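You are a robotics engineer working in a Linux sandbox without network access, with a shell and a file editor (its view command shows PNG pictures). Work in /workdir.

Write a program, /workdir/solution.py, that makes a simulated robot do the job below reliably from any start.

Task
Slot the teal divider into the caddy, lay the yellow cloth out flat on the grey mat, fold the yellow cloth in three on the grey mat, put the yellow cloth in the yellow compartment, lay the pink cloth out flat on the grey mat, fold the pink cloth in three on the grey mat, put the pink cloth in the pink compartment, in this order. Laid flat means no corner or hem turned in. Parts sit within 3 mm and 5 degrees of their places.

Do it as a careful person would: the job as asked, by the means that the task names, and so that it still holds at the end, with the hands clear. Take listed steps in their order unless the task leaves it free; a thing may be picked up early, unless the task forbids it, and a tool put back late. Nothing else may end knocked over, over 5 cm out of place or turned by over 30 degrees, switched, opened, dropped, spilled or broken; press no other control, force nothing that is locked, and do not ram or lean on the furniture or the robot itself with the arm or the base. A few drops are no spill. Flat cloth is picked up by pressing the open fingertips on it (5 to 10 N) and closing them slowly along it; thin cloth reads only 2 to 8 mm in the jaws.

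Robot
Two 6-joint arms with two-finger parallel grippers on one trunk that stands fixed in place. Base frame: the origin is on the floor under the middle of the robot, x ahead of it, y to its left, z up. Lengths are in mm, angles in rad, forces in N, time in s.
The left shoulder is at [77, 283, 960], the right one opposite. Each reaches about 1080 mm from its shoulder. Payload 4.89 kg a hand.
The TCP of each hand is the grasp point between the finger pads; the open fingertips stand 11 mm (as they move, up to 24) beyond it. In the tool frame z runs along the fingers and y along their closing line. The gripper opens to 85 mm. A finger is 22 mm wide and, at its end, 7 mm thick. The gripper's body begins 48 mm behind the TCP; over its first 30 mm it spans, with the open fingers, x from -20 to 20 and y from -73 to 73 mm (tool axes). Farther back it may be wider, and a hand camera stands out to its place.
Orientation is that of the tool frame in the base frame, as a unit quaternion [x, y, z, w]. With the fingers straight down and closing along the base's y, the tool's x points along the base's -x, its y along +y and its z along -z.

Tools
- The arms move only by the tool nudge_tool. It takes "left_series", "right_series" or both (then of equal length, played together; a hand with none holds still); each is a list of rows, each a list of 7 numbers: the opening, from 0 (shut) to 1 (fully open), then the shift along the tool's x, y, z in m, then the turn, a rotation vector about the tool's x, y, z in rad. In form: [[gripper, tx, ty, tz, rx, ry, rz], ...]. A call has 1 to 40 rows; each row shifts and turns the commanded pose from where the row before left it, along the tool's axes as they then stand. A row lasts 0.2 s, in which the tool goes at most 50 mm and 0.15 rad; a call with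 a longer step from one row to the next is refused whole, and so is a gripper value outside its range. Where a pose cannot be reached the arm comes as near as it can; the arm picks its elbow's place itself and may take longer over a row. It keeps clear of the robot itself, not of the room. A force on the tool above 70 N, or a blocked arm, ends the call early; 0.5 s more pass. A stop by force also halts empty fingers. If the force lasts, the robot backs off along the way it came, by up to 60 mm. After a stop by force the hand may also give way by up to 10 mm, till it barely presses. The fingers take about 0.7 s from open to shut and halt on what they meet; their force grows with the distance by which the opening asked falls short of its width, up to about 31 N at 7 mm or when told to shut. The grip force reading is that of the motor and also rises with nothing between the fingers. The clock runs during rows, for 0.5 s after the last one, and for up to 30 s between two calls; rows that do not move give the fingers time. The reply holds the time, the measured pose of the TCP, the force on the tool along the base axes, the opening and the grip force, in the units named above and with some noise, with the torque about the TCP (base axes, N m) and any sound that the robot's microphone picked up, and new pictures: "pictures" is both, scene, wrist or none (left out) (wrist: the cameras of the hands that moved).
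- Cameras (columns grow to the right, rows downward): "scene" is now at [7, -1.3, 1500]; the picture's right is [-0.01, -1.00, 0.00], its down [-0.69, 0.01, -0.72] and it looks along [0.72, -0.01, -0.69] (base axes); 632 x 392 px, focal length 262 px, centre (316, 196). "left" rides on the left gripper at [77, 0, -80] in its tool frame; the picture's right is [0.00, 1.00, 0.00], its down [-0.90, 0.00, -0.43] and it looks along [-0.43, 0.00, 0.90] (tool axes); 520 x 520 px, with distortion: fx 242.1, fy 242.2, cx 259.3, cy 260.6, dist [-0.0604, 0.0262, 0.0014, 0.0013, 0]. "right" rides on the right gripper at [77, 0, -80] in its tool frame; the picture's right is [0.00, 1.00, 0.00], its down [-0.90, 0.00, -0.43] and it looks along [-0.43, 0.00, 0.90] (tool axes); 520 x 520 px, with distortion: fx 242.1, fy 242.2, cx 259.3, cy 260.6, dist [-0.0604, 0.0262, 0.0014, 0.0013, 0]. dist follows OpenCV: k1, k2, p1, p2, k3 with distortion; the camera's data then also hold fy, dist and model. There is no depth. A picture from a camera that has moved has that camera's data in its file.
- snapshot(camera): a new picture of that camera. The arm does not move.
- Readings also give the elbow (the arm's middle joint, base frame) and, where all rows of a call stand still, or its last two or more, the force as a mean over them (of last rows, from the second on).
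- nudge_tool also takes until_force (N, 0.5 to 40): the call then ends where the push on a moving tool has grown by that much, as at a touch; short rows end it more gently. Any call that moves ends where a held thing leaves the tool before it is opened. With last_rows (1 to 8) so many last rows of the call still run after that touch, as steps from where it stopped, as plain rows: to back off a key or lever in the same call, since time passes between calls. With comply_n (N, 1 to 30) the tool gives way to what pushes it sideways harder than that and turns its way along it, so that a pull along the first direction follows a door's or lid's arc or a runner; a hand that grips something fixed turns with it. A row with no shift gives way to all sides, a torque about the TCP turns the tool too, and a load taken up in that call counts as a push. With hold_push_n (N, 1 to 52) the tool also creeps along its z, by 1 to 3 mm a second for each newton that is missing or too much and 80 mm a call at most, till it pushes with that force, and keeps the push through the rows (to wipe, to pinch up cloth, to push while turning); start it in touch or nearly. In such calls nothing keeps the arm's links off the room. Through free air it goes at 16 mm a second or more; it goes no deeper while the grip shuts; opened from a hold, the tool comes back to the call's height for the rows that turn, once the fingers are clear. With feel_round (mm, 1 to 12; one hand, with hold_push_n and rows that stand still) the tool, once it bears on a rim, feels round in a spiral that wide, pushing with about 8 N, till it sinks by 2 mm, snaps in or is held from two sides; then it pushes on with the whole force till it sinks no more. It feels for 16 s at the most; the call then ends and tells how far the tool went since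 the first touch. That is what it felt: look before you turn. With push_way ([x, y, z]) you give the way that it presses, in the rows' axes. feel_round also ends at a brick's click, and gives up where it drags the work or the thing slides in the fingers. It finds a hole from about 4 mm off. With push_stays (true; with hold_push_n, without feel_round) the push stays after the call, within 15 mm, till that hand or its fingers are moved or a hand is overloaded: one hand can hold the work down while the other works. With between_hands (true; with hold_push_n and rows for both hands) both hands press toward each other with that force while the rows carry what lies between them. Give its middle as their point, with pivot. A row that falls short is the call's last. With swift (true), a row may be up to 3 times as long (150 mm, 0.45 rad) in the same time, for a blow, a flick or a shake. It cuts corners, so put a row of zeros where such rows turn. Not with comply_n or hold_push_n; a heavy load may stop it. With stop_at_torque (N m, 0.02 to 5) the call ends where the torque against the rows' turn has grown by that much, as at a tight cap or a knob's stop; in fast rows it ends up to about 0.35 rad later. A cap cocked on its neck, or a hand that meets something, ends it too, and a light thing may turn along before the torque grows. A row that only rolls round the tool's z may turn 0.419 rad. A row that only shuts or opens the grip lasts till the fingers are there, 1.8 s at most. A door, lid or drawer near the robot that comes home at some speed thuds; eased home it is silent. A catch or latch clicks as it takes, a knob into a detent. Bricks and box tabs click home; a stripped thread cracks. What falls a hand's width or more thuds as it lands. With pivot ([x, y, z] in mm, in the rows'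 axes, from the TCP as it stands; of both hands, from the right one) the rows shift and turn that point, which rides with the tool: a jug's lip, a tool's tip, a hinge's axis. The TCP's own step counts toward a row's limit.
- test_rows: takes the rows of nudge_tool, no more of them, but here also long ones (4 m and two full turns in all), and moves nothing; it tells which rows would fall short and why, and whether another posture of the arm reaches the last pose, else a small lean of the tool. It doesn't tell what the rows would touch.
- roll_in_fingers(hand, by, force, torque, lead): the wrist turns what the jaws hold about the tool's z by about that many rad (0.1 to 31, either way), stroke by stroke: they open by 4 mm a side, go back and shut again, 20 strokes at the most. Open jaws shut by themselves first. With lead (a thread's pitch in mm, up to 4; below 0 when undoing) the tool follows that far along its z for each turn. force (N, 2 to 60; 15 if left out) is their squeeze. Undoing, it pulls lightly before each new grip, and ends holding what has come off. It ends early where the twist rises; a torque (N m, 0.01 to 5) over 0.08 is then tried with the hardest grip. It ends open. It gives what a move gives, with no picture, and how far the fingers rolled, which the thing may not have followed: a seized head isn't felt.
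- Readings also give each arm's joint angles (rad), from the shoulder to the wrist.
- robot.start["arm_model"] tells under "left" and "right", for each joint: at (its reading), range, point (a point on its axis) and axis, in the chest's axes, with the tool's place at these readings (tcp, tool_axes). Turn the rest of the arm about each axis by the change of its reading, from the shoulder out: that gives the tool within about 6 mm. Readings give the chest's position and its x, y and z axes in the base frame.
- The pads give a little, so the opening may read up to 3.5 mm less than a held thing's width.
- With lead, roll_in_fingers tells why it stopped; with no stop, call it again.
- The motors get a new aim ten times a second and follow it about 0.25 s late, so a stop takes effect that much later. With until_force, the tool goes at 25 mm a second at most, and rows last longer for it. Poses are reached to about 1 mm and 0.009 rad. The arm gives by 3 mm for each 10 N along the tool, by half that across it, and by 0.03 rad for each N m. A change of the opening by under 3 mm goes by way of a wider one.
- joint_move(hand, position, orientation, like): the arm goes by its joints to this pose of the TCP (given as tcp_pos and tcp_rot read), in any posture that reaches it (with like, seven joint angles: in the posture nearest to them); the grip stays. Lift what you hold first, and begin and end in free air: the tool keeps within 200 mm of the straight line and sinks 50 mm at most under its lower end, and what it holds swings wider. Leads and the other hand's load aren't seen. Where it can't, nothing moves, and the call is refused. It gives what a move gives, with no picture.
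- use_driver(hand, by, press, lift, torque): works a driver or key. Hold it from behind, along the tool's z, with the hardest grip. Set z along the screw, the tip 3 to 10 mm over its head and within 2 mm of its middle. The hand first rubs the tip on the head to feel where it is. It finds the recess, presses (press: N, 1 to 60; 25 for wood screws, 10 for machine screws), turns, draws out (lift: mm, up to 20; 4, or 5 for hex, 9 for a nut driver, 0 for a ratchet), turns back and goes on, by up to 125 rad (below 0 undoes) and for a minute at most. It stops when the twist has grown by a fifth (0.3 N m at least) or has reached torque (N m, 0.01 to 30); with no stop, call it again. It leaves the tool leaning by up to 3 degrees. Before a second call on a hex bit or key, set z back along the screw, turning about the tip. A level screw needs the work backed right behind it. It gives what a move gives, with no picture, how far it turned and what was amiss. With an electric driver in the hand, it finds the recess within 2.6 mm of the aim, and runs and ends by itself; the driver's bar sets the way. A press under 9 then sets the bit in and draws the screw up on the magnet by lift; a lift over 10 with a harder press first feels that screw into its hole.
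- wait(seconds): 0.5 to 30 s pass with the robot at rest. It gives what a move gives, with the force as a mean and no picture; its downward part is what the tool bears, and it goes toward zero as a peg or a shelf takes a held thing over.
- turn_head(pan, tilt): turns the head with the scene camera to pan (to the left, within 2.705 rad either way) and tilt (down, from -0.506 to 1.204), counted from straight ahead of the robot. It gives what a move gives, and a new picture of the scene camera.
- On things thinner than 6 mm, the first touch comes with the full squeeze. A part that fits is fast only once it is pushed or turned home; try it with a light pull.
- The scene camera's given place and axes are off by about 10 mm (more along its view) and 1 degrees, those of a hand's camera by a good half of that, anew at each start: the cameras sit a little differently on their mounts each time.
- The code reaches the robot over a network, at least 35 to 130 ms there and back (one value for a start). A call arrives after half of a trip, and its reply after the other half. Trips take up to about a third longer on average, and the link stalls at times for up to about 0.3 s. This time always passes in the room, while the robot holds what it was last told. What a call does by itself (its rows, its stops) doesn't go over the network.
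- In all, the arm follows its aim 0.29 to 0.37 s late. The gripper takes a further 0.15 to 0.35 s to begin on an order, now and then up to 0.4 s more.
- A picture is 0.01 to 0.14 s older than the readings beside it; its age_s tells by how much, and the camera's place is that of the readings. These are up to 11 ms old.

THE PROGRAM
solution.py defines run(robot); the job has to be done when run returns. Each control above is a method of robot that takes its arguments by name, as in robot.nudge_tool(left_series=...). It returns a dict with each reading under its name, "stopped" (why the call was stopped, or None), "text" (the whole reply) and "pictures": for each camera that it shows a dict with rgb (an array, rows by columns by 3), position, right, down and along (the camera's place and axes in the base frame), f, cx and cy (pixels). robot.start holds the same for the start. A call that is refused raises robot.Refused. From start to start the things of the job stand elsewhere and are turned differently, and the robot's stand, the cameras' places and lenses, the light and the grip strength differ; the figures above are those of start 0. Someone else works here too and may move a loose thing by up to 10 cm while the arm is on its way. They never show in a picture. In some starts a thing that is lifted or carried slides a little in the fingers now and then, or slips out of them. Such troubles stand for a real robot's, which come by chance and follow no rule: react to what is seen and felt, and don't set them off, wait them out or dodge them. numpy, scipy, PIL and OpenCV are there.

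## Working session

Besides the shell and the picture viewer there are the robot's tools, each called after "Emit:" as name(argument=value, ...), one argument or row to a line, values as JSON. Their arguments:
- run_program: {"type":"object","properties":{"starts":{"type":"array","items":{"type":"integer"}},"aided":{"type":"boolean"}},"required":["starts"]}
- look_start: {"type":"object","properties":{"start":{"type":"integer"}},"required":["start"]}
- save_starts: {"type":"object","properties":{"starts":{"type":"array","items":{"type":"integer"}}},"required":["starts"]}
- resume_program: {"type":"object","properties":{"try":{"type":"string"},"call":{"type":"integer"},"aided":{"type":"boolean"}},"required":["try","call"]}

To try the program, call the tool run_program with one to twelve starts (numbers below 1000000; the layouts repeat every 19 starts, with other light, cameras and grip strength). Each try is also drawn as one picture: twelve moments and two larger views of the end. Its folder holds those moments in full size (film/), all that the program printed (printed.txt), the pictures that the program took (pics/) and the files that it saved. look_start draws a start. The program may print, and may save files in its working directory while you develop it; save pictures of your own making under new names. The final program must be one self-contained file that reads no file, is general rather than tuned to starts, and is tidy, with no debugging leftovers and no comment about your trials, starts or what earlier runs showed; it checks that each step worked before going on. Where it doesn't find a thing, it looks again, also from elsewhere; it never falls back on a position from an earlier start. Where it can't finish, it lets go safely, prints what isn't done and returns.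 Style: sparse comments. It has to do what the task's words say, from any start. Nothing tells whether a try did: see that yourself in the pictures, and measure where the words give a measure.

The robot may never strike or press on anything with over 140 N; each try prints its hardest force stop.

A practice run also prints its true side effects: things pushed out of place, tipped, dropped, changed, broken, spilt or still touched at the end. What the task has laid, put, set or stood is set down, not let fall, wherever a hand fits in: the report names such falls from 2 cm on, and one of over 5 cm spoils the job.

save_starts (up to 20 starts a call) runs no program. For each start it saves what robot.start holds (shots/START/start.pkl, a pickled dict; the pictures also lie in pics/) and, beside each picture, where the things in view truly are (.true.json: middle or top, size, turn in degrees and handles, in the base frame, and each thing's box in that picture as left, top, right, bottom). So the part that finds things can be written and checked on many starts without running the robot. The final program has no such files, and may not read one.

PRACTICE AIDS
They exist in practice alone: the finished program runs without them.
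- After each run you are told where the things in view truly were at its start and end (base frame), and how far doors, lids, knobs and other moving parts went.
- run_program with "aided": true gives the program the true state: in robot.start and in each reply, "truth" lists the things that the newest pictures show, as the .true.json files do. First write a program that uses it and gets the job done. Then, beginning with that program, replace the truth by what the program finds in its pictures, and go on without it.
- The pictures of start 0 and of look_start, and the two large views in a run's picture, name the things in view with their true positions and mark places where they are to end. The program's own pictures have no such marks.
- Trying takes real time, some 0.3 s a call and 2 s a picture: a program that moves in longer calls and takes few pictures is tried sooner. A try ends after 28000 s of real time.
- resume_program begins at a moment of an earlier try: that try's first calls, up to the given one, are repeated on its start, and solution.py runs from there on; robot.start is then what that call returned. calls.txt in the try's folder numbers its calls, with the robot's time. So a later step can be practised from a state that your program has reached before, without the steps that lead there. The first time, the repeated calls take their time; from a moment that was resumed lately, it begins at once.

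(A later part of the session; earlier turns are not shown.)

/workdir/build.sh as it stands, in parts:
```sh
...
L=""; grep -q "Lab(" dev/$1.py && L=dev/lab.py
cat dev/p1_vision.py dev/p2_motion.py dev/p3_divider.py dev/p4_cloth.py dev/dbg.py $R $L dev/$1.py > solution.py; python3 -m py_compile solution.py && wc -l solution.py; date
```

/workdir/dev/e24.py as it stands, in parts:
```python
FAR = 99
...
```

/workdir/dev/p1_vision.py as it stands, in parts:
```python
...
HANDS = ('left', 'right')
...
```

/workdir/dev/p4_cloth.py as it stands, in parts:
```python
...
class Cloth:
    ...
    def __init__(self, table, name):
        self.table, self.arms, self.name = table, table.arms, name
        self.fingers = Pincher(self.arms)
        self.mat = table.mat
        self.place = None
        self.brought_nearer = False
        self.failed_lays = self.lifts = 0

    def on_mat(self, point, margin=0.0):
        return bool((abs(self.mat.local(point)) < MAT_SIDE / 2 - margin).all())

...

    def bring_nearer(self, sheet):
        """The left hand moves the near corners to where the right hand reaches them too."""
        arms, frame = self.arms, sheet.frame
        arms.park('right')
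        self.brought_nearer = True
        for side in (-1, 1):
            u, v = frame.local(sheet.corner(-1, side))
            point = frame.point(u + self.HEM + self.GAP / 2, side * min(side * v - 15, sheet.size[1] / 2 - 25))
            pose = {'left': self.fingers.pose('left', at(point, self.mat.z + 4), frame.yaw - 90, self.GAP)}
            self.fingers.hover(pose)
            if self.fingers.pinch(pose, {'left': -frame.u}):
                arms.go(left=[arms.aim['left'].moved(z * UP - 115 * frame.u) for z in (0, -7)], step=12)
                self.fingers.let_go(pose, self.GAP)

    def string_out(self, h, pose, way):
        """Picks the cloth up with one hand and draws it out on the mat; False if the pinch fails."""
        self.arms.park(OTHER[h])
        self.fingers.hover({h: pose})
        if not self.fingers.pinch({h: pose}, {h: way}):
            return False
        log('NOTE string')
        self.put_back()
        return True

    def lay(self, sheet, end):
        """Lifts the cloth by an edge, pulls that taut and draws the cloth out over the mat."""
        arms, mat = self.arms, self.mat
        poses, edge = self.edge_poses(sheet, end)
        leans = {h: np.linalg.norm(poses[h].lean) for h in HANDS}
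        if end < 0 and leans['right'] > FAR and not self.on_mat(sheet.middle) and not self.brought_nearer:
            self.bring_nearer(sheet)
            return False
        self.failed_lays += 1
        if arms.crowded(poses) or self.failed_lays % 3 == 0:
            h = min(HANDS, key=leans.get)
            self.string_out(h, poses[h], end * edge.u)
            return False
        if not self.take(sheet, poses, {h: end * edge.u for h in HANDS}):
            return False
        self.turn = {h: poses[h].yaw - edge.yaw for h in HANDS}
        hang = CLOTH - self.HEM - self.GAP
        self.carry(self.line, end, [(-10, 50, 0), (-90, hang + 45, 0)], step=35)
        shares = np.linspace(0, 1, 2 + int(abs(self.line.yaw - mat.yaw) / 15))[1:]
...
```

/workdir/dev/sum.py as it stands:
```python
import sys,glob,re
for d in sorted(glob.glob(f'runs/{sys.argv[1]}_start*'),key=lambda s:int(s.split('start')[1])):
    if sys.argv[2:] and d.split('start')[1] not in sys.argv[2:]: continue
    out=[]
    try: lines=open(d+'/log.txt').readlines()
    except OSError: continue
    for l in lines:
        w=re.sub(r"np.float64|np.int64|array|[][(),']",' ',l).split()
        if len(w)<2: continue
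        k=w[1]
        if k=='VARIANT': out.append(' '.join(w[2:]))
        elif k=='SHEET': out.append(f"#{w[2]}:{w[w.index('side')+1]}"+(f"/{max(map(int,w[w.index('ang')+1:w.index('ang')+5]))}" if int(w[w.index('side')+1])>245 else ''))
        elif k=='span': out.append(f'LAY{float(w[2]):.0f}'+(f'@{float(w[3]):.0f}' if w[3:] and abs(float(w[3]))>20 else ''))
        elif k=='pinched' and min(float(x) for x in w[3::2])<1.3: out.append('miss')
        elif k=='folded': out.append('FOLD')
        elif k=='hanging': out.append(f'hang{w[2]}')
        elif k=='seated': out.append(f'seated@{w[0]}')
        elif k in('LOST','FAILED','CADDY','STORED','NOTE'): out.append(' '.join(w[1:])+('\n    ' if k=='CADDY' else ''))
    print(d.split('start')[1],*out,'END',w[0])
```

Emit:
run_program(
  starts=[133,136,145,150,140,148,152,155,164,169,159,183],
  aided=true,
)

```text
start 133: the program ran to its end; ended at 155 s after 78 calls; force stops 0; side effects: none; picture: runs/035_start133/film.png
truly, at the start (base frame, mm): caddy divider middle [1021.0, -112.0, 768.0], turned -69.0 degrees; yellow cloth middle [703.0, 300.0, 756.0]; grey mat top [760.0, -25.0, 742.0], turned -90.0 degrees; yellow compartment top [765.0, -285.0, 745.0], turned -90.0 degrees; pink cloth middle [877.0, 318.0, 757.0]; pink compartment top [765.0, -415.0, 745.0], turned -90.0 degrees; tin middle [715.0, 470.0, 749.0], turned -78.0 degrees; wash tub middle [792.0, 311.0, 757.0], turned -85.0 degrees; cloth caddy middle [765.0, -350.0, 760.0], turned -90.0 degrees; pink box right front ear middle [689.0, 568.0, 741.0], turned to -0.0 degrees (shut 90.0, open 0.0); ring cutter middle [815.0, 470.0, 750.0], turned -90.0 degrees; pink box right side middle [791.0, 568.0, 741.0],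 turned to 0.0 degrees (shut 90.0, open 0.0)
truly, at the end (base frame, mm): caddy divider middle [1021.0, -112.0, 768.0], turned -69.0 degrees; yellow cloth middle [786.0, -369.0, 770.0]; grey mat top [760.0, -25.0, 742.0], turned -90.0 degrees; yellow compartment top [765.0, -285.0, 745.0], turned -90.0 degrees; pink cloth middle [741.0, -27.0, 743.0]; wash tub middle [792.0, 310.0, 757.0], turned -85.0 degrees; tin middle [715.0, 470.0, 749.0], turned -78.0 degrees; ring cutter middle [815.0, 470.0, 750.0], turned -90.0 degrees; pink box right front ear middle [689.0, 568.0, 741.0], turned to -0.0 degrees (shut 90.0, open 0.0); pink box right side middle [791.0, 568.0, 741.0], turned to 0.0 degrees (shut 90.0, open 0.0); divider rest middle [1021.0, -112.0, 749.0], turned -69.0 degrees; pink box right back ear middle [893.0, 568.0, 741.0], turned to 0.0 degrees (shut 90.0, open 0.0); cloth caddy middle [765.0, -350.0, 760.0], turned -90.0 degrees; pink box wall top middle [661.0, 680.0, 741.0], turned to -0.0 degrees (shut 90.0, open 0.0); pink box front wall middle [690.0, 680.0, 741.0], turned to -0.0 degrees (shut 90.0, open 0.0); pink box inner wall middle [633.0, 680.0, 741.0], turned to -0.0 degrees (shut 90.0, open 0.0)
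truly, parts that move: pink box right front ear turns from 90 (shut) to 0 (open) degrees: -0 at the start, -0 to -0 on the way, -0 at the end; pink box right side turns from 90 (shut) to 0 (open) degrees: 0 at the start, 0 to 0 on the way, 0 at the end; pink box inner wall turns from 90 (shut) to 0 (open) degrees: -0 at the start, -0 to -0 on the way, -0 at the end; pink box wall top turns from 90 (shut) to 0 (open) degrees: -0 at the start, -0 to -0 on the way, -0 at the end; pink box front wall turns from 90 (shut) to 0 (open) degrees: -0 at the start, -0 to -0 on the way, -0 at the end; pink box right back ear turns from 90 (shut) to 0 (open) degrees: 0 at the start, 0 to 0 on the way, 0 at the end; pink box right lid wing turns from 90 (shut) to 0 (open) degrees: 0 at the start, 0 to 0 on the way, 0 at the end; pink box back wall turns from 90 (shut) to 0 (open) degrees: -0 at the start, -0 to -0 on the way, -0 at the end

start 136: the program ran to its end; ended at 174 s after 90 calls; force stops 0; side effects: none; picture: runs/035_start136/film.png
truly, at the start (base frame, mm): caddy divider middle [925.0, 15.0, 768.0], turned -93.0 degrees; yellow cloth middle [708.0, 301.0, 756.0]; grey mat top [710.0, 25.0, 742.0], turned -90.0 degrees; yellow compartment top [715.0, -235.0, 745.0], turned -90.0 degrees; pink cloth middle [883.0, 308.0, 757.0]; pink compartment top [715.0, -365.0, 745.0], turned -90.0 degrees; cloth caddy middle [715.0, -300.0, 760.0], turned -90.0 degrees; tin middle [665.0, 520.0, 749.0], turned -78.0 degrees
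truly, at the end (base frame, mm): caddy divider middle [925.0, 15.0, 768.0], turned -93.0 degrees; yellow cloth middle [739.0, -311.0, 771.0]; grey mat top [710.0, 25.0, 742.0], turned -90.0 degrees; yellow compartment top [715.0, -235.0, 745.0], turned -90.0 degrees; pink cloth middle [695.0, 21.0, 743.0]; pink compartment top [715.0, -365.0, 745.0], turned -90.0 degrees; tin middle [665.0, 520.0, 749.0], turned -78.0 degrees; wash tub middle [798.0, 306.0, 757.0], turned -89.0 degrees; ring cutter middle [765.0, 520.0, 750.0], turned -90.0 degrees; divider rest middle [925.0, 15.0, 749.0], turned -93.0 degrees; pink box right front ear middle [639.0, 618.0, 741.0], turned to -0.0 degrees (shut 90.0, open 0.0); pink box right side middle [741.0, 618.0, 741.0], turned to 0.0 degrees (shut 90.0, open 0.0); pink box right back ear middle [843.0, 618.0, 741.0], turned to 0.0 degrees (shut 90.0, open 0.0); cloth caddy middle [715.0, -300.0, 760.0], turned -90.0 degrees; pink box front wall middle [640.0, 730.0, 741.0], turned to -0.0 degrees (shut 90.0, open 0.0); pink box wall top middle [611.0, 730.0, 741.0], turned to -0.0 degrees (shut 90.0, open 0.0)
truly, parts that move: pink box right front ear turns from 90 (shut) to 0 (open) degrees: -0 at the start, -0 to -0 on the way, -0 at the end; pink box inner wall turns from 90 (shut) to 0 (open) degrees: -0 at the start, -0 to -0 on the way, -0 at the end; pink box right side turns from 90 (shut) to 0 (open) degrees: 0 at the start, 0 to 0 on the way, 0 at the end; pink box wall top turns from 90 (shut) to 0 (open) degrees: -0 at the start, -0 to -0 on the way, -0 at the end; pink box right back ear turns from 90 (shut) to 0 (open) degrees: 0 at the start, 0 to 0 on the way, 0 at the end; pink box right lid wing turns from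 90 (shut) to 0 (open) degrees: 0 at the start, 0 to 0 on the way, 0 at the end; pink box back wall turns from 90 (shut) to 0 (open) degrees: -0 at the start, -0 to -0 on the way, -0 at the end; pink box front wall turns from 90 (shut) to 0 (open) degrees: -0 at the start, -0 to -0 on the way, -0 at the end

start 145: the program ran to its end; ended at 156 s after 79 calls; force stops 0; side effects: none; picture: runs/035_start145/film.png
truly, at the start (base frame, mm): caddy divider middle [958.0, 84.0, 768.0], turned -84.0 degrees; yellow cloth middle [685.0, 377.0, 756.0]; grey mat top [710.0, 75.0, 742.0], turned -90.0 degrees; yellow compartment top [715.0, -185.0, 745.0], turned -90.0 degrees; pink cloth middle [859.0, 370.0, 757.0]; pink compartment top [715.0, -315.0, 745.0], turned -90.0 degrees; cloth caddy middle [715.0, -250.0, 760.0], turned -90.0 degrees; wash tub middle [774.0, 375.0, 757.0], turned -93.0 degrees; tin middle [665.0, 570.0, 749.0], turned -78.0 degrees; ring cutter middle [765.0, 570.0, 750.0], turned -90.0 degrees
truly, at the end (base frame, mm): caddy divider middle [958.0, 84.0, 768.0], turned -84.0 degrees; yellow cloth middle [722.0, -258.0, 768.0]; grey mat top [710.0, 75.0, 742.0], turned -90.0 degrees; yellow compartment top [715.0, -185.0, 745.0], turned -90.0 degrees; pink cloth middle [693.0, 72.0, 744.0]; wash tub middle [774.0, 375.0, 757.0], turned -93.0 degrees; tin middle [665.0, 570.0, 749.0], turned -78.0 degrees; ring cutter middle [765.0, 570.0, 750.0], turned -90.0 degrees; pink box right front ear middle [639.0, 668.0, 741.0], turned to -0.0 degrees (shut 90.0, open 0.0); pink box right side middle [741.0, 668.0, 741.0], turned to 0.0 degrees (shut 90.0, open 0.0); divider rest middle [958.0, 84.0, 749.0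], turned -84.0 degrees; pink box right back ear middle [843.0, 668.0, 741.0], turned to 0.0 degrees (shut 90.0, open 0.0); cloth caddy middle [715.0, -250.0, 760.0], turned -90.0 degrees; pink box wall top middle [611.0, 780.0, 741.0], turned to -0.0 degrees (shut 90.0, open 0.0); pink box front wall middle [640.0, 780.0, 741.0], turned to -0.0 degrees (shut 90.0, open 0.0); pink box inner wall middle [583.0, 780.0, 741.0], turned to -0.0 degrees (shut 90.0, open 0.0)
truly, parts that move: pink box right front ear turns from 90 (shut) to 0 (open) degrees: -0 at the start, -0 to -0 on the way, -0 at the end; pink box right side turns from 90 (shut) to 0 (open) degrees: 0 at the start, 0 to 0 on the way, 0 at the end; pink box right back ear turns from 90 (shut) to 0 (open) degrees: 0 at the start, 0 to 0 on the way, 0 at the end; pink box right lid wing turns from 90 (shut) to 0 (open) degrees: 0 at the start, 0 to 0 on the way, 0 at the end; pink box back wall turns from 90 (shut) to 0 (open) degrees: -0 at the start, -0 to -0 on the way, -0 at the end; pink box lid turns from 90 (shut) to 0 (open) degrees: 0 at the start, 0 to 0 on the way, 0 at the end; pink box front wall turns from 90 (shut) to 0 (open) degrees: -0 at the start, -0 to -0 on the way, -0 at the end; pink box wall top turns from 90 (shut) to 0 (open) degrees: -0 at the start, -0 to -0 on the way, -0 at the end

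start 150: the program ran to its end; ended at 156 s after 78 calls; force stops 0; side effects: none; picture: runs/035_start150/film.png
truly, at the start (base frame, mm): caddy divider middle [1010.0, -75.0, 768.0], turned -112.0 degrees; yellow cloth middle [702.0, 311.0, 756.0]; grey mat top [760.0, 25.0, 742.0], turned -90.0 degrees; yellow compartment top [765.0, -235.0, 745.0], turned -90.0 degrees; pink cloth middle [876.0, 313.0, 757.0]; pink compartment top [765.0, -365.0, 745.0], turned -90.0 degrees; cloth caddy middle [765.0, -300.0, 760.0], turned -90.0 degrees; wash tub middle [791.0, 314.0, 757.0], turned -90.0 degrees; tin middle [715.0, 520.0, 749.0], turned -78.0 degrees; ring cutter middle [815.0, 520.0, 750.0], turned -90.0 degrees; pink box right front ear middle [689.0, 618.0, 741.0], turned to -0.0 degrees (shut 90.0, open 0.0); divider rest middle [1010.0, -75.0, 749.0], turned -112.0 degrees
truly, at the end (base frame, mm): caddy divider middle [1010.0, -75.0, 768.0], turned -112.0 degrees; yellow cloth middle [780.0, -314.0, 767.0]; grey mat top [760.0, 25.0, 742.0], turned -90.0 degrees; yellow compartment top [765.0, -235.0, 745.0], turned -90.0 degrees; pink cloth middle [744.0, 19.0, 743.0]; wash tub middle [791.0, 313.0, 757.0], turned -90.0 degrees; tin middle [715.0, 520.0, 749.0], turned -78.0 degrees; ring cutter middle [815.0, 520.0, 750.0], turned -90.0 degrees; pink box right front ear middle [689.0, 618.0, 741.0], turned to -0.0 degrees (shut 90.0, open 0.0); pink box right side middle [791.0, 618.0, 741.0], turned to 0.0 degrees (shut 90.0, open 0.0); divider rest middle [1010.0, -75.0, 749.0], turned -112.0 degrees; pink box right back ear middle [893.0, 618.0, 741.0], turned to 0.0 degrees (shut 90.0, open 0.0); cloth caddy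 middle [765.0, -300.0, 760.0], turned -90.0 degrees; pink box front wall middle [690.0, 730.0, 741.0], turned to -0.0 degrees (shut 90.0, open 0.0); pink box wall top middle [661.0, 730.0, 741.0], turned to -0.0 degrees (shut 90.0, open 0.0); pink box inner wall middle [633.0, 730.0, 741.0], turned to -0.0 degrees (shut 90.0, open 0.0)
truly, parts that move: pink box right front ear turns from 90 (shut) to 0 (open) degrees: -0 at the start, -0 to -0 on the way, -0 at the end; pink box inner wall turns from 90 (shut) to 0 (open) degrees: -0 at the start, -0 to -0 on the way, -0 at the end; pink box right side turns from 90 (shut) to 0 (open) degrees: 0 at the start, 0 to 0 on the way, 0 at the end; pink box right back ear turns from 90 (shut) to 0 (open) degrees: 0 at the start, 0 to 0 on the way, 0 at the end; pink box right lid wing turns from 90 (shut) to 0 (open) degrees: 0 at the start, 0 to 0 on the way, 0 at the end; pink box back wall turns from 90 (shut) to 0 (open) degrees: -0 at the start, -0 to -0 on the way, -0 at the end; pink box front wall turns from 90 (shut) to 0 (open) degrees: -0 at the start, -0 to -0 on the way, -0 at the end; pink box wall top turns from 90 (shut) to 0 (open) degrees: -0 at the start, -0 to -0 on the way, -0 at the end

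start 140: the program ran to its end; ended at 176 s after 93 calls; force stops 0; side effects: none; picture: runs/035_start140/film.png
truly, at the start (base frame, mm): caddy divider middle [950.0, -119.0, 768.0], turned -103.0 degrees; yellow cloth middle [742.0, 307.0, 756.0]; grey mat top [710.0, -25.0, 742.0], turned -90.0 degrees; yellow compartment top [715.0, -285.0, 745.0], turned -90.0 degrees; pink cloth middle [907.0, 250.0, 757.0]; pink compartment top [715.0, -415.0, 745.0], turned -90.0 degrees; cloth caddy middle [715.0, -350.0, 760.0], turned -90.0 degrees; tin middle [665.0, 470.0, 749.0], turned -78.0 degrees; ring cutter middle [765.0, 470.0, 750.0], turned -90.0 degrees; wash tub middle [827.0, 280.0, 757.0], turned -110.0 degrees; divider rest middle [950.0, -119.0, 749.0], turned -103.0 degrees; pink box right front ear middle [639.0, 568.0, 741.0], turned to -0.0 degrees (shut 90.0, open 0.0); pink box right side middle [741.0, 568.0, 741.0], turned to 0.0 degrees (shut 90.0, open 0.0)
truly, at the end (base frame, mm): caddy divider middle [950.0, -119.0, 768.0], turned -103.0 degrees; yellow cloth middle [737.0, -358.0, 772.0]; grey mat top [710.0, -25.0, 742.0], turned -90.0 degrees; yellow compartment top [715.0, -285.0, 745.0], turned -90.0 degrees; pink cloth middle [689.0, -27.0, 743.0]; pink compartment top [715.0, -415.0, 745.0], turned -90.0 degrees; tin middle [665.0, 470.0, 749.0], turned -78.0 degrees; wash tub middle [827.0, 278.0, 757.0], turned -109.0 degrees; ring cutter middle [765.0, 470.0, 750.0], turned -90.0 degrees; pink box right front ear middle [639.0, 568.0, 741.0], turned to -0.0 degrees (shut 90.0, open 0.0); pink box right side middle [741.0, 568.0, 741.0], turned to 0.0 degrees (shut 90.0, open 0.0); divider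 rest middle [950.0, -119.0, 749.0], turned -103.0 degrees; pink box right back ear middle [843.0, 568.0, 741.0], turned to 0.0 degrees (shut 90.0, open 0.0); cloth caddy middle [715.0, -350.0, 760.0], turned -90.0 degrees; pink box front wall middle [640.0, 680.0, 741.0], turned to -0.0 degrees (shut 90.0, open 0.0); pink box wall top middle [611.0, 680.0, 741.0], turned to -0.0 degrees (shut 90.0, open 0.0)
truly, parts that move: pink box right front ear turns from 90 (shut) to 0 (open) degrees: -0 at the start, -0 to -0 on the way, -0 at the end; pink box right side turns from 90 (shut) to 0 (open) degrees: 0 at the start, 0 to 0 on the way, 0 at the end; pink box inner wall turns from 90 (shut) to 0 (open) degrees: -0 at the start, -0 to -0 on the way, -0 at the end; pink box wall top turns from 90 (shut) to 0 (open) degrees: -0 at the start, -0 to -0 on the way, -0 at the end; pink box front wall turns from 90 (shut) to 0 (open) degrees: -0 at the start, -0 to -0 on the way, -0 at the end; pink box right back ear turns from 90 (shut) to 0 (open) degrees: 0 at the start, 0 to 0 on the way, 0 at the end; pink box right lid wing turns from 90 (shut) to 0 (open) degrees: 0 at the start, 0 to 0 on the way, 0 at the end; pink box back wall turns from 90 (shut) to 0 (open) degrees: -0 at the start, -0 to -0 on the way, -0 at the end

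start 148: the program ran to its end; ended at 162 s after 80 calls; force stops 0; side effects: none; picture: runs/035_start148/film.png
truly, at the start (base frame, mm): caddy divider middle [924.0, -5.0, 768.0], turned -90.0 degrees; yellow cloth middle [599.0, 382.0, 756.0]; grey mat top [660.0, 75.0, 742.0], turned -90.0 degrees; yellow compartment top [665.0, -185.0, 745.0], turned -90.0 degrees; pink cloth middle [774.0, 379.0, 757.0]; pink compartment top [665.0, -315.0, 745.0], turned -90.0 degrees; cloth caddy middle [665.0, -250.0, 760.0], turned -90.0 degrees; wash tub middle [688.0, 382.0, 757.0], turned -92.0 degrees; tin middle [615.0, 570.0, 749.0], turned -78.0 degrees; ring cutter middle [715.0, 570.0, 750.0], turned -90.0 degrees; pink box right front ear middle [589.0, 668.0, 741.0], turned to -0.0 degrees (shut 90.0, open 0.0); pink box right side middle [691.0, 668.0, 741.0], turned to 0.0 degrees (shut 90.0, open 0.0)
truly, at the end (base frame, mm): caddy divider middle [924.0, -5.0, 768.0], turned -90.0 degrees; yellow cloth middle [683.0, -267.0, 770.0]; grey mat top [660.0, 75.0, 742.0], turned -90.0 degrees; yellow compartment top [665.0, -185.0, 745.0], turned -90.0 degrees; pink cloth middle [642.0, 72.0, 743.0]; wash tub middle [689.0, 382.0, 757.0], turned -92.0 degrees; tin middle [615.0, 570.0, 749.0], turned -78.0 degrees; ring cutter middle [715.0, 570.0, 750.0], turned -90.0 degrees; pink box right front ear middle [589.0, 668.0, 741.0], turned to -0.0 degrees (shut 90.0, open 0.0); pink box right side middle [691.0, 668.0, 741.0], turned to 0.0 degrees (shut 90.0, open 0.0); divider rest middle [924.0, -5.0, 749.0], turned -90.0 degrees; pink box right back ear middle [793.0, 668.0, 741.0], turned to 0.0 degrees (shut 90.0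, open 0.0); cloth caddy middle [665.0, -250.0, 760.0], turned -90.0 degrees; pink box wall top middle [561.0, 780.0, 741.0], turned to -0.0 degrees (shut 90.0, open 0.0); pink box front wall middle [590.0, 780.0, 741.0], turned to -0.0 degrees (shut 90.0, open 0.0); pink box inner wall middle [533.0, 780.0, 741.0], turned to -0.0 degrees (shut 90.0, open 0.0)
truly, parts that move: pink box right front ear turns from 90 (shut) to 0 (open) degrees: -0 at the start, -0 to -0 on the way, -0 at the end; pink box right side turns from 90 (shut) to 0 (open) degrees: 0 at the start, 0 to 0 on the way, 0 at the end; pink box right back ear turns from 90 (shut) to 0 (open) degrees: 0 at the start, 0 to 0 on the way, 0 at the end; pink box right lid wing turns from 90 (shut) to 0 (open) degrees: 0 at the start, 0 to 0 on the way, 0 at the end; pink box back wall turns from 90 (shut) to 0 (open) degrees: -0 at the start, -0 to -0 on the way, -0 at the end; pink box front wall turns from 90 (shut) to 0 (open) degrees: -0 at the start, -0 to -0 on the way, -0 at the end; pink box lid turns from 90 (shut) to 0 (open) degrees: 0 at the start, 0 to 0 on the way, 0 at the end; pink box wall top turns from 90 (shut) to 0 (open) degrees: -0 at the start, -0 to -0 on the way, -0 at the end

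start 152: the program ran to its end; ended at 175 s after 89 calls; force stops 0; side effects: none; picture: runs/035_start152/film.png
truly, at the start (base frame, mm): caddy divider middle [1021.0, -112.0, 768.0], turned -69.0 degrees; yellow cloth middle [703.0, 301.0, 756.0]; grey mat top [760.0, -25.0, 742.0], turned -90.0 degrees; yellow compartment top [765.0, -285.0, 745.0], turned -90.0 degrees; pink cloth middle [877.0, 318.0, 757.0]; pink compartment top [765.0, -415.0, 745.0], turned -90.0 degrees; tin middle [715.0, 470.0, 749.0], turned -78.0 degrees; wash tub middle [792.0, 311.0, 757.0], turned -85.0 degrees; ring cutter middle [815.0, 470.0, 750.0], turned -90.0 degrees; pink box right front ear middle [689.0, 568.0, 741.0], turned to -0.0 degrees (shut 90.0, open 0.0); pink box right side middle [791.0, 568.0, 741.0], turned to 0.0 degrees (shut 90.0, open 0.0); cloth caddy middle [765.0, -350.0, 760.0], turned -90.0 degrees; pink box right back ear middle [893.0, 569.0, 741.0], turned to 0.0 degrees (shut 90.0, open 0.0)
truly, at the end (base frame, mm): caddy divider middle [1021.0, -112.0, 768.0], turned -69.0 degrees; yellow cloth middle [783.0, -366.0, 771.0]; grey mat top [760.0, -25.0, 742.0], turned -90.0 degrees; yellow compartment top [765.0, -285.0, 745.0], turned -90.0 degrees; pink cloth middle [743.0, -27.0, 743.0]; pink compartment top [765.0, -415.0, 745.0], turned -90.0 degrees; wash tub middle [792.0, 311.0, 757.0], turned -85.0 degrees; tin middle [715.0, 470.0, 749.0], turned -78.0 degrees; ring cutter middle [815.0, 470.0, 750.0], turned -90.0 degrees; pink box right front ear middle [689.0, 568.0, 741.0], turned to -0.0 degrees (shut 90.0, open 0.0); pink box right side middle [791.0, 568.0, 741.0], turned to 0.0 degrees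 (shut 90.0, open 0.0); divider rest middle [1021.0, -112.0, 749.0], turned -69.0 degrees; pink box right back ear middle [893.0, 569.0, 741.0], turned to 0.0 degrees (shut 90.0, open 0.0); cloth caddy middle [765.0, -350.0, 760.0], turned -90.0 degrees; pink box wall top middle [661.0, 680.0, 741.0], turned to -0.0 degrees (shut 90.0, open 0.0); pink box front wall middle [690.0, 680.0, 741.0], turned to -0.0 degrees (shut 90.0, open 0.0)
truly, parts that move: pink box right front ear turns from 90 (shut) to 0 (open) degrees: -0 at the start, -0 to -0 on the way, -0 at the end; pink box right side turns from 90 (shut) to 0 (open) degrees: 0 at the start, 0 to 0 on the way, 0 at the end; pink box right back ear turns from 90 (shut) to 0 (open) degrees: 0 at the start, 0 to 0 on the way, 0 at the end; pink box inner wall turns from 90 (shut) to 0 (open) degrees: -0 at the start, -0 to -0 on the way, -0 at the end; pink box wall top turns from 90 (shut) to 0 (open) degrees: -0 at the start, -0 to -0 on the way, -0 at the end; pink box front wall turns from 90 (shut) to 0 (open) degrees: -0 at the start, -0 to -0 on the way, -0 at the end; pink box right lid wing turns from 90 (shut) to 0 (open) degrees: 0 at the start, 0 to 0 on the way, 0 at the end; pink box back wall turns from 90 (shut) to 0 (open) degrees: -0 at the start, -0 to -0 on the way, -0 at the end

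start 155: the program ran to its end; ended at 154 s after 79 calls; force stops 0; side effects: none; picture: runs/035_start155/film.png
truly, at the start (base frame, mm): caddy divider middle [925.0, 15.0, 768.0], turned -93.0 degrees; yellow cloth middle [708.0, 301.0, 756.0]; grey mat top [710.0, 25.0, 742.0], turned -90.0 degrees; yellow compartment top [715.0, -235.0, 745.0], turned -90.0 degrees; pink cloth middle [883.0, 308.0, 757.0]; pink compartment top [715.0, -365.0, 745.0], turned -90.0 degrees; wash tub middle [797.0, 307.0, 757.0], turned -89.0 degrees; tin middle [665.0, 520.0, 749.0], turned -78.0 degrees; ring cutter middle [765.0, 520.0, 750.0], turned -90.0 degrees; pink box right side middle [741.0, 618.0, 741.0], turned to 0.0 degrees (shut 90.0, open 0.0); pink box right front ear middle [639.0, 618.0, 741.0], turned to -0.0 degrees (shut 90.0, open 0.0); cloth caddy middle [715.0, -300.0, 760.0], turned -90.0 degrees; pink box right back ear middle [843.0, 618.0, 741.0], turned to 0.0 degrees (shut 90.0, open 0.0); pink box right lid wing middle [943.0, 629.0, 741.0], turned to 0.0 degrees (shut 90.0, open 0.0); pink box middle [741.0, 730.0, 741.0], turned -90.0 degrees; pink box front wall middle [640.0, 730.0, 741.0], turned to -0.0 degrees (shut 90.0, open 0.0)
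truly, at the end (base frame, mm): caddy divider middle [925.0, 15.0, 768.0], turned -93.0 degrees; yellow cloth middle [711.0, -316.0, 766.0]; grey mat top [710.0, 25.0, 742.0], turned -90.0 degrees; yellow compartment top [715.0, -235.0, 745.0], turned -90.0 degrees; pink cloth middle [695.0, 21.0, 743.0]; pink compartment top [715.0, -365.0, 745.0], turned -90.0 degrees; tin middle [665.0, 520.0, 749.0], turned -78.0 degrees; wash tub middle [797.0, 307.0, 757.0], turned -89.0 degrees; ring cutter middle [765.0, 520.0, 750.0], turned -90.0 degrees; divider rest middle [925.0, 15.0, 749.0], turned -93.0 degrees; pink box right front ear middle [639.0, 618.0, 741.0], turned to -0.0 degrees (shut 90.0, open 0.0); pink box right side middle [741.0, 618.0, 741.0], turned to 0.0 degrees (shut 90.0, open 0.0); pink box right back ear middle [843.0, 618.0, 741.0], turned to 0.0 degrees (shut 90.0, open 0.0); cloth caddy middle [715.0, -300.0, 760.0], turned -90.0 degrees; pink box front wall middle [640.0, 730.0, 741.0], turned to -0.0 degrees (shut 90.0, open 0.0); pink box wall top middle [611.0, 730.0, 741.0], turned to -0.0 degrees (shut 90.0, open 0.0)
truly, parts that move: pink box right side turns from 90 (shut) to 0 (open) degrees: 0 at the start, 0 to 0 on the way, 0 at the end; pink box right front ear turns from 90 (shut) to 0 (open) degrees: -0 at the start, -0 to -0 on the way, -0 at the end; pink box right back ear turns from 90 (shut) to 0 (open) degrees: 0 at the start, 0 to 0 on the way, 0 at the end; pink box right lid wing turns from 90 (shut) to 0 (open) degrees: 0 at the start, 0 to 0 on the way, 0 at the end; pink box front wall turns from 90 (shut) to 0 (open) degrees: -0 at the start, -0 to -0 on the way, -0 at the end; pink box inner wall turns from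 90 (shut) to 0 (open) degrees: -0 at the start, -0 to -0 on the way, -0 at the end; pink box wall top turns from 90 (shut) to 0 (open) degrees: -0 at the start, -0 to -0 on the way, -0 at the end; pink box back wall turns from 90 (shut) to 0 (open) degrees: -0 at the start, -0 to -0 on the way, -0 at the end

start 164: the program ran to its end; ended at 176 s after 93 calls; force stops 0; side effects: none; picture: runs/035_start164/film.png
truly, at the start (base frame, mm): caddy divider middle [958.0, 84.0, 768.0], turned -84.0 degrees; yellow cloth middle [685.0, 377.0, 756.0]; grey mat top [710.0, 75.0, 742.0], turned -90.0 degrees; yellow compartment top [715.0, -185.0, 745.0], turned -90.0 degrees; pink cloth middle [859.0, 370.0, 757.0]; pink compartment top [715.0, -315.0, 745.0], turned -90.0 degrees; wash tub middle [774.0, 375.0, 757.0], turned -93.0 degrees; tin middle [665.0, 570.0, 749.0], turned -78.0 degrees; cloth caddy middle [715.0, -250.0, 760.0], turned -90.0 degrees; ring cutter middle [765.0, 570.0, 750.0], turned -90.0 degrees; pink box right front ear middle [639.0, 668.0, 741.0], turned to -0.0 degrees (shut 90.0, open 0.0); pink box right side middle [741.0, 668.0, 741.0], turned to 0.0 degrees (shut 90.0, open 0.0)
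truly, at the end (base frame, mm): caddy divider middle [958.0, 84.0, 768.0], turned -84.0 degrees; yellow cloth middle [728.0, -262.0, 769.0]; grey mat top [710.0, 75.0, 742.0], turned -90.0 degrees; yellow compartment top [715.0, -185.0, 745.0], turned -90.0 degrees; pink cloth middle [694.0, 72.0, 743.0]; pink compartment top [715.0, -315.0, 745.0], turned -90.0 degrees; wash tub middle [774.0, 375.0, 757.0], turned -93.0 degrees; tin middle [665.0, 570.0, 749.0], turned -78.0 degrees; ring cutter middle [765.0, 570.0, 750.0], turned -90.0 degrees; pink box right front ear middle [639.0, 668.0, 741.0], turned to -0.0 degrees (shut 90.0, open 0.0); divider rest middle [958.0, 84.0, 749.0], turned -84.0 degrees; pink box right side middle [741.0, 668.0, 741.0], turned to 0.0 degrees (shut 90.0, open 0.0); pink box right back ear middle [843.0, 668.0, 741.0], turned to 0.0 degrees (shut 90.0, open 0.0); cloth caddy middle [715.0, -250.0, 760.0], turned -90.0 degrees; pink box front wall middle [640.0, 780.0, 741.0], turned to -0.0 degrees (shut 90.0, open 0.0); pink box wall top middle [611.0, 780.0, 741.0], turned to -0.0 degrees (shut 90.0, open 0.0)
truly, parts that move: pink box right front ear turns from 90 (shut) to 0 (open) degrees: -0 at the start, -0 to -0 on the way, -0 at the end; pink box right side turns from 90 (shut) to 0 (open) degrees: 0 at the start, 0 to 0 on the way, 0 at the end; pink box right back ear turns from 90 (shut) to 0 (open) degrees: 0 at the start, 0 to 0 on the way, 0 at the end; pink box right lid wing turns from 90 (shut) to 0 (open) degrees: 0 at the start, 0 to 0 on the way, 0 at the end; pink box back wall turns from 90 (shut) to 0 (open) degrees: -0 at the start, -0 to -0 on the way, -0 at the end; pink box lid turns from 90 (shut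) to 0 (open) degrees: 0 at the start, 0 to 0 on the way, 0 at the end; pink box front wall turns from 90 (shut) to 0 (open) degrees: -0 at the start, -0 to -0 on the way, -0 at the end; pink box wall top turns from 90 (shut) to 0 (open) degrees: -0 at the start, -0 to -0 on the way, -0 at the end

start 169: the program ran to its end; ended at 150 s after 79 calls; force stops 0; side effects: none; picture: runs/035_start169/film.png
truly, at the start (base frame, mm): caddy divider middle [1010.0, -75.0, 768.0], turned -112.0 degrees; yellow cloth middle [702.0, 311.0, 756.0]; grey mat top [760.0, 25.0, 742.0], turned -90.0 degrees; yellow compartment top [765.0, -235.0, 745.0], turned -90.0 degrees; pink cloth middle [876.0, 313.0, 757.0]; pink compartment top [765.0, -365.0, 745.0], turned -90.0 degrees; cloth caddy middle [765.0, -300.0, 760.0], turned -90.0 degrees; wash tub middle [791.0, 314.0, 757.0], turned -90.0 degrees; tin middle [715.0, 520.0, 749.0], turned -78.0 degrees; ring cutter middle [815.0, 520.0, 750.0], turned -90.0 degrees; pink box right front ear middle [689.0, 618.0, 741.0], turned to -0.0 degrees (shut 90.0, open 0.0)
truly, at the end (base frame, mm): caddy divider middle [1010.0, -75.0, 768.0], turned -112.0 degrees; yellow cloth middle [786.0, -315.0, 771.0]; grey mat top [760.0, 25.0, 742.0], turned -90.0 degrees; yellow compartment top [765.0, -235.0, 745.0], turned -90.0 degrees; pink cloth middle [742.0, 25.0, 743.0]; wash tub middle [791.0, 313.0, 757.0], turned -90.0 degrees; tin middle [715.0, 520.0, 749.0], turned -78.0 degrees; ring cutter middle [815.0, 520.0, 750.0], turned -90.0 degrees; pink box right front ear middle [689.0, 618.0, 741.0], turned to -0.0 degrees (shut 90.0, open 0.0); pink box right side middle [791.0,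 618.0, 741.0], turned to 0.0 degrees (shut 90.0, open 0.0); divider rest middle [1010.0, -75.0, 749.0], turned -112.0 degrees; pink box right back ear middle [893.0, 618.0, 741.0], turned to 0.0 degrees (shut 90.0, open 0.0); cloth caddy middle [765.0, -300.0, 760.0], turned -90.0 degrees; pink box wall top middle [661.0, 730.0, 741.0], turned to -0.0 degrees (shut 90.0, open 0.0); pink box front wall middle [690.0, 730.0, 741.0], turned to -0.0 degrees (shut 90.0, open 0.0); pink box inner wall middle [633.0, 730.0, 741.0], turned to -0.0 degrees (shut 90.0, open 0.0)
truly, parts that move: pink box right front ear turns from 90 (shut) to 0 (open) degrees: -0 at the start, -0 to -0 on the way, -0 at the end; pink box inner wall turns from 90 (shut) to 0 (open) degrees: -0 at the start, -0 to -0 on the way, -0 at the end; pink box right side turns from 90 (shut) to 0 (open) degrees: 0 at the start, 0 to 0 on the way, 0 at the end; pink box right back ear turns from 90 (shut) to 0 (open) degrees: 0 at the start, 0 to 0 on the way, 0 at the end; pink box right lid wing turns from 90 (shut) to 0 (open) degrees: 0 at the start, 0 to 0 on the way, 0 at the end; pink box back wall turns from 90 (shut) to 0 (open) degrees: -0 at the start, -0 to -0 on the way, -0 at the end; pink box front wall turns from 90 (shut) to 0 (open) degrees: -0 at the start, -0 to -0 on the way, -0 at the end; pink box wall top turns from 90 (shut) to 0 (open) degrees: -0 at the start, -0 to -0 on the way, -0 at the end

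start 159: the program ran to its end; ended at 153 s after 78 calls; force stops 0; side effects: none; picture: runs/035_start159/film.png
truly, at the start (base frame, mm): caddy divider middle [950.0, -119.0, 768.0], turned -103.0 degrees; yellow cloth middle [742.0, 307.0, 756.0]; grey mat top [710.0, -25.0, 742.0], turned -90.0 degrees; yellow compartment top [715.0, -285.0, 745.0], turned -90.0 degrees; pink cloth middle [907.0, 250.0, 757.0]; pink compartment top [715.0, -415.0, 745.0], turned -90.0 degrees; cloth caddy middle [715.0, -350.0, 760.0], turned -90.0 degrees; wash tub middle [827.0, 280.0, 757.0], turned -110.0 degrees; tin middle [665.0, 470.0, 749.0], turned -78.0 degrees; ring cutter middle [765.0, 470.0, 750.0], turned -90.0 degrees
truly, at the end (base frame, mm): caddy divider middle [950.0, -119.0, 768.0], turned -103.0 degrees; yellow cloth middle [732.0, -352.0, 770.0]; grey mat top [710.0, -25.0, 742.0], turned -90.0 degrees; yellow compartment top [715.0, -285.0, 745.0], turned -90.0 degrees; pink cloth middle [691.0, -28.0, 743.0]; pink compartment top [715.0, -415.0, 745.0], turned -90.0 degrees; tin middle [665.0, 470.0, 749.0], turned -78.0 degrees; wash tub middle [827.0, 280.0, 757.0], turned -110.0 degrees; ring cutter middle [765.0, 470.0, 750.0], turned -90.0 degrees; pink box right front ear middle [639.0, 568.0, 741.0], turned to -0.0 degrees (shut 90.0, open 0.0); pink box right side middle [741.0, 568.0, 741.0], turned to 0.0 degrees (shut 90.0, open 0.0); divider rest middle [950.0, -119.0, 749.0], turned -103.0 degrees; pink box right back ear middle [843.0, 568.0, 741.0], turned to 0.0 degrees (shut 90.0, open 0.0); cloth caddy middle [715.0, -350.0, 760.0], turned -90.0 degrees; pink box wall top middle [611.0, 680.0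, 741.0], turned to -0.0 degrees (shut 90.0, open 0.0); pink box front wall middle [640.0, 680.0, 741.0], turned to -0.0 degrees (shut 90.0, open 0.0)
truly, parts that move: pink box right front ear turns from 90 (shut) to 0 (open) degrees: -0 at the start, -0 to -0 on the way, -0 at the end; pink box inner wall turns from 90 (shut) to 0 (open) degrees: -0 at the start, -0 to -0 on the way, -0 at the end; pink box wall top turns from 90 (shut) to 0 (open) degrees: -0 at the start, -0 to -0 on the way, -0 at the end; pink box front wall turns from 90 (shut) to 0 (open) degrees: -0 at the start, -0 to -0 on the way, -0 at the end; pink box right side turns from 90 (shut) to 0 (open) degrees: 0 at the start, 0 to 0 on the way, 0 at the end; pink box right back ear turns from 90 (shut) to 0 (open) degrees: 0 at the start, 0 to 0 on the way, 0 at the end; pink box right lid wing turns from 90 (shut) to 0 (open) degrees: 0 at the start, 0 to 0 on the way, 0 at the end; pink box back wall turns from 90 (shut) to 0 (open) degrees: -0 at the start, -0 to -0 on the way, -0 at the end

start 183: the program ran to its end; ended at 175 s after 89 calls; force stops 0; side effects: none; picture: runs/035_start183/film.png
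truly, at the start (base frame, mm): caddy divider middle [958.0, 84.0, 768.0], turned -84.0 degrees; yellow cloth middle [685.0, 377.0, 756.0]; grey mat top [710.0, 75.0, 742.0], turned -90.0 degrees; yellow compartment top [715.0, -185.0, 745.0], turned -90.0 degrees; pink cloth middle [859.0, 370.0, 757.0]; pink compartment top [715.0, -315.0, 745.0], turned -90.0 degrees; cloth caddy middle [715.0, -250.0, 760.0], turned -90.0 degrees; wash tub middle [774.0, 375.0, 757.0], turned -93.0 degrees; tin middle [665.0, 570.0, 749.0], turned -78.0 degrees
truly, at the end (base frame, mm): caddy divider middle [958.0, 84.0, 768.0], turned -84.0 degrees; yellow cloth middle [745.0, -243.0, 767.0]; grey mat top [710.0, 75.0, 742.0], turned -90.0 degrees; yellow compartment top [715.0, -185.0, 745.0], turned -90.0 degrees; pink cloth middle [692.0, 73.0, 743.0]; wash tub middle [774.0, 375.0, 757.0], turned -93.0 degrees; tin middle [665.0, 570.0, 749.0], turned -78.0 degrees; ring cutter middle [765.0, 570.0, 750.0], turned -90.0 degrees; pink box right front ear middle [639.0, 668.0, 741.0], turned to -0.0 degrees (shut 90.0, open 0.0); pink box right side middle [741.0, 668.0, 741.0], turned to 0.0 degrees (shut 90.0, open 0.0); divider rest middle [958.0, 84.0, 749.0], turned -84.0 degrees; pink box right back ear middle [843.0, 668.0, 741.0], turned to 0.0 degrees (shut 90.0, open 0.0); cloth caddy middle [715.0, -250.0, 760.0], turned -90.0 degrees; pink box wall top middle [611.0, 780.0, 741.0], turned to -0.0 degrees (shut 90.0, open 0.0); pink box front wall middle [640.0, 780.0, 741.0], turned to -0.0 degrees (shut 90.0, open 0.0); pink box inner wall middle [583.0, 780.0, 741.0], turned to -0.0 degrees (shut 90.0, open 0.0)
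truly, parts that move: pink box right front ear turns from 90 (shut) to 0 (open) degrees: -0 at the start, -0 to -0 on the way, -0 at the end; pink box right side turns from 90 (shut) to 0 (open) degrees: 0 at the start, 0 to 0 on the way, 0 at the end; pink box right back ear turns from 90 (shut) to 0 (open) degrees: 0 at the start, 0 to 0 on the way, 0 at the end; pink box right lid wing turns from 90 (shut) to 0 (open) degrees: 0 at the start, 0 to 0 on the way, 0 at the end; pink box back wall turns from 90 (shut) to 0 (open) degrees: -0 at the start, -0 to -0 on the way, -0 at the end; pink box lid turns from 90 (shut) to 0 (open) degrees: 0 at the start, 0 to 0 on the way, 0 at the end; pink box front wall turns from 90 (shut) to 0 (open) degrees: -0 at the start, -0 to -0 on the way, -0 at the end; pink box wall top turns from 90 (shut) to 0 (open) degrees: -0 at the start, -0 to -0 on the way, -0 at the end
```

```bash
cd /workdir; python3 dev/sum.py 035 | cut -c1-400; for d in runs/035_*; do grep "take right\|touch" $d/log.txt | sed -n 3,4p | cut -c8-190 | tr '\n' ' '; echo; done; python3 dev/tops.py 035 0.33 2 7 >/dev/null 2>&1; cat dev/tops.py
```

```text
133 #1:171 NOTE begin 73.5 #2:175 LAY172 #3:249/107 #4:253/98 #5:256/98 NOTE flat 155.1 END 155.1
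136 #1:171 NOTE begin 71.0 #2:175 LAY182 #3:240 LAY228 #4:253/98 #5:255/102 NOTE flat 174.1 END 174.1
140 #1:171 NOTE begin 72.6 #2:176 LAY185 #3:235 LAY231 #4:251/104 #5:255/102 NOTE flat 175.9 END 175.9
145 #1:171 NOTE begin 71.7 #2:174 LAY164 #3:244 #4:255/102 #5:253/102 NOTE flat 155.7 END 155.7
148 #1:172 NOTE begin 74.5 #2:176 LAY195 #3:253/102 #4:255/106 #5:256/102 NOTE flat 162.3 END 162.3
150 #1:171 NOTE begin 73.3 #2:174 LAY180 #3:251/102 #4:255/102 #5:256/102 NOTE flat 156.1 END 156.1
152 #1:172 NOTE begin 71.1 #2:177 LAY169 #3:248/106 LAY231 #4:250/106 #5:255/107 NOTE flat 175.0 END 175.0
155 #1:172 NOTE begin 71.7 #2:177 LAY190 #3:253/99 #4:255/102 #5:256/106 NOTE flat 153.9 END 153.9
159 #1:172 NOTE begin 70.8 #2:177 LAY192 #3:254/103 #4:256/102 #5:256/102 NOTE flat 152.9 END 152.9
164 #1:171 NOTE begin 73.5 #2:175 LAY168 #3:239 LAY230 #4:254/98 #5:255/102 NOTE flat 176.2 END 176.2
169 #1:172 NOTE begin 70.8 #2:176 LAY190 #3:249/111 #4:254/103 #5:257/102 NOTE flat 150.3 END 150.3
183 #1:173 NOTE begin 72.0 #2:175 LAY185 #3:239 LAY232 #4:255/102 #5:256/102 NOTE flat 174.8 END 174.8
  take right [795.44 226.29 748.43] 20 67.25 [12.37 29.51  0.  ]   touch [1.12 6.13] [(array([-0.6,  0.3,  7.3]), [0.05, 0.07, -0.02]), (array([-0.2, -1.3,  7.5]), [0.04, 0.11, 0.02])] 
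  take right [793.05 224.91 749.14] 18 64.56 [12.89 27.09  0.  ]   touch [-0.19  5.4 ] [(array([0.1, 1. , 7.9]), [0.02, 0.12, -0.03]), (array([-0.8, -0.6,  7.8]), [0.02, 0.14, -0.01])] 
  take right [794.37 200.05 748.78] 12 74.87 [ 6.79 25.1   0.  ]   touch [0.47 4.96] [(array([-0.5,  0.5,  7.6]), [0.06, 0.14, 0.0]), (array([-0.1, -1. ,  8.5]), [-0.06, -0.18, -0.04])] 
  take right [763.56 294.93 748.88] 26 57.26 [21.63 33.64  0.  ]   touch [0.37 7.14] [(array([-0.1,  0.3,  7.5]), [0.05, 0.1, -0.01]), (array([-0.4, -0.8,  7.2]), [-0.03, -0.17, -0.01])] 
  take right [677.36 301.77 748.87] 8 77.51 [ 4.33 19.53  0.  ]   touch [0.38 3.48] [(array([0.3, 0.2, 7.7]), [0.02, 0.06, 0.0]), (array([-0.5, -0.7,  7.7]), [0.01, 0.16, 0.02])] 
  take right [786.13 230.85 748.63] 18 62.08 [13.11 24.74  0.  ]   touch [0.72 5.63] [(array([-0.7,  0.1,  7.6]), [0.02, 0.11, 0.01]), (array([ 0. , -1. ,  7.3]), [0.05, 0.06, -0.01])] 
  take right [792.84 228.37 748.27] 18 70.82 [10.51 30.22  0.  ]   touch [1.08 6.36] [(array([-0.1,  0.2,  7.4]), [0.03, 0.11, -0.01]), (array([-0.4, -1.1,  8. ]), [0.04, 0.22, 0.06])] 
  take right [791.6  222.73 749.06] 18 63.05 [12.69 24.96  0.  ]   touch [0.29 5.09] [(array([0.1, 0.4, 7.4]), [0.03, 0.1, 0.01]), (array([-0.2, -1.2,  7.4]), [-0.1, -0.1, 0.02])] 
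  take right [793.71 204.08 748.65] 10 74.68 [ 6.87 25.08  0.  ]   touch [0.6  5.22] [(array([-1. ,  0.2,  7.8]), [0.03, 0.07, 0.01]), (array([ 0.2, -0.7,  8.1]), [0.07, 0.13, -0.02])] 
  take right [763.86 293.56 748.34] 26 57.61 [21.42 33.78  0.  ]   touch [1.01 7.67] [(array([-0.4,  0.4,  8.1]), [0.03, 0.06, 0.01]), (array([-0.6, -1. ,  7.4]), [0.01, -0.12, -0.01])] 
  take right [784.88 228.97 748.24] 20 62.05 [13.13 24.73  0.  ]   touch [1.11 6.05] [(array([-0.6,  0.3,  7.9]), [0.05, 0.15, -0.01]), (array([-0.2, -1. ,  8. ]), [0.04, -0.01, 0.01])] 
  take right [761.53 293.79 747.56] 26 57.27 [21.63 33.65  0.  ]   touch [1.99 8.27] [(array([-0.2,  0.4,  7.5]), [0.07, 0.06, -0.02]), (array([-0.2, -1.3,  7.4]), [0.08, 0.08, 0.01])] 
import sys,glob,cv2,numpy as np
# tops.py RUN scale [first last] [starts...]: one row of top views a start
run,sc=sys.argv[1],float(sys.argv[2]); a,b=int(sys.argv[3]),int(sys.argv[4]); only=sys.argv[5:]
rows=[]
for d in sorted(glob.glob(f'runs/{run}_start*'),key=lambda s:int(s.split('start')[1])):
    if only and d.split('start')[1] not in only: continue
    r=[]
    for f in sorted(glob.glob(d+'/top*.png'))[a-1:b]:
        im=cv2.imread(f); c=im.shape[0]//2; im=cv2.resize(im[c-185:c+185,c-185:c+185],None,fx=sc,fy=sc,interpolation=cv2.INTER_AREA if sc<1 else cv2.INTER_CUBIC)
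        cv2.putText(im,d.split('start')[1]+':'+f.split('top')[1][:2],(2,12),0,0.45,(0,0,255),1); r.append(im)
    rows.append(r)
h=max(i.shape[0] for r in rows for i in r); n=max(map(len,rows)); per=max(1,int(1700/(h*n)))
W=np.zeros((h*((len(rows)+per-1)//per),h*n*min(per,len(rows)),3),np.uint8)
for k,r in enumerate(rows):
    for j,i in enumerate(r): W[k//per*h:k//per*h+i.shape[0],((k%per)*n+j)*h:((k%per)*n+j)*h+i.shape[1]]=i
cv2.imwrite('v/a.png',W)
```

```bash
cd /workdir; python3 - <<'E'
p='dev/p4_cloth.py'; s=open(p).read()
def rep(a,b,cnt=1):
    global s
    assert s.count(a)==cnt,(a,s.count(a))
    s=s.replace(a,b)
a=s.index('    def bring_nearer'); b=s.index('    def string_out')
s=s[:a]+s[b:]
rep("        self.brought_nearer = False\n","")
rep('''        leans = {h: np.linalg.norm(poses[h].lean) for h in HANDS}
        if end < 0 and leans['right'] > FAR and not self.on_mat(sheet.middle) and not self.brought_nearer:
            self.bring_nearer(sheet)
            return False
''','')
rep("h = min(HANDS, key=leans.get)","h = min(HANDS, key=lambda h: np.linalg.norm(poses[h].lean))")
open(p,'w').write(s)
E
cat > dev/caddies.py <<'E'
import sys,glob,cv2,numpy as np
ims=[]
for d in sorted(glob.glob(f'runs/{sys.argv[1]}_start*'),key=lambda s:int(s.split('start')[1])):
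    fs=sorted(glob.glob(d+'/top*_caddy.png'))
    if not fs: continue
    im=cv2.imread(fs[-1])[85:435,50:470].copy(); cv2.putText(im,d.split('start')[1],(3,14),0,0.55,(0,0,255),2); ims.append(im)
ims+=[ims[0]*0]*(-len(ims)%4)
cv2.imwrite('v/a.png',np.vstack([np.hstack(ims[i:i+4]) for i in range(0,len(ims),4)]))
E
python3 dev/caddies.py 034; tail -22 runs/034_start116/log.txt | cut -c1-220
```

```text
 430.3   folded [array([0., 0., 0.]), array([-19.99,   0.48,   0.  ])]
 440.3   fit_caddy [ 769.85 -451.62   -0.98  148.6     8.37] 0.2 [59, 20, 20, 60, 20, 20]
 440.3   caddy [-0.53 -0.41] [-0.16 -0.17]
 443.0 SHEET 13 [68. -4.] -2 size [ 94. 268.] side 148 ang [106, 98, 107, 102] sides [ 78. 260.  79. 258.] top [(19.0, [1, 4, 3, 2])]
 447.9   unmoved 0.02
 453.4   touch [2.32 2.32] [(array([-1.2,  1.1,  7.8]), [0.03, 0.2, 0.02]), (array([-1.4, -0.5,  8.4]), [-0.01, 0.28, 0.01])]
 461.3   shut [('left', 4.5), ('right', 6.9)]
 463.2 NOTE squeeze [6.9]
 471.3   touch [-0.24] [(array([-1.8, -0.2,  7.8]), [0.0, 0.19, -0.03])]
 474.0 NOTE regather [6.9]
 475.9 NOTE squeeze [6.9]
 486.2 NOTE rock [2.9]
 487.8   pinched [('left', 2.3), ('right', 2.7)]
 491.5   hanging 92 48.22
 498.1   carried True [2.3, 2.7] [ 13.96 -46.65   0.  ]
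 498.1   below [[np.float64(1.0), np.float64(1.0)], [np.float64(0.0), np.float64(0.0)]]
 502.6    stopped: stopped in row 7 (left hand): the force on the tool changed by as much as was asked; the commanded pose now lies on the row's line, as far along as the tool got
 502.6   lowered [ 13.85 -46.44   0.  ] [[42.0, 115.0, 48], [21.0, -117.0, 46]]
 509.2   upright [ 25.49 -38.29   0.  ]
 519.5   fit_caddy [ 770.26 -451.14   -1.28  148.7     7.17] 0.23 [15, 20, 20, 39, 16, 20]
 519.5   caddy [-1.8   1.98] [0.4  0.48]
 519.5 STORED 0.33 [] [([[114, 49], [-133, 55], [-137, 18], [92, -35]], 54.0)]
```

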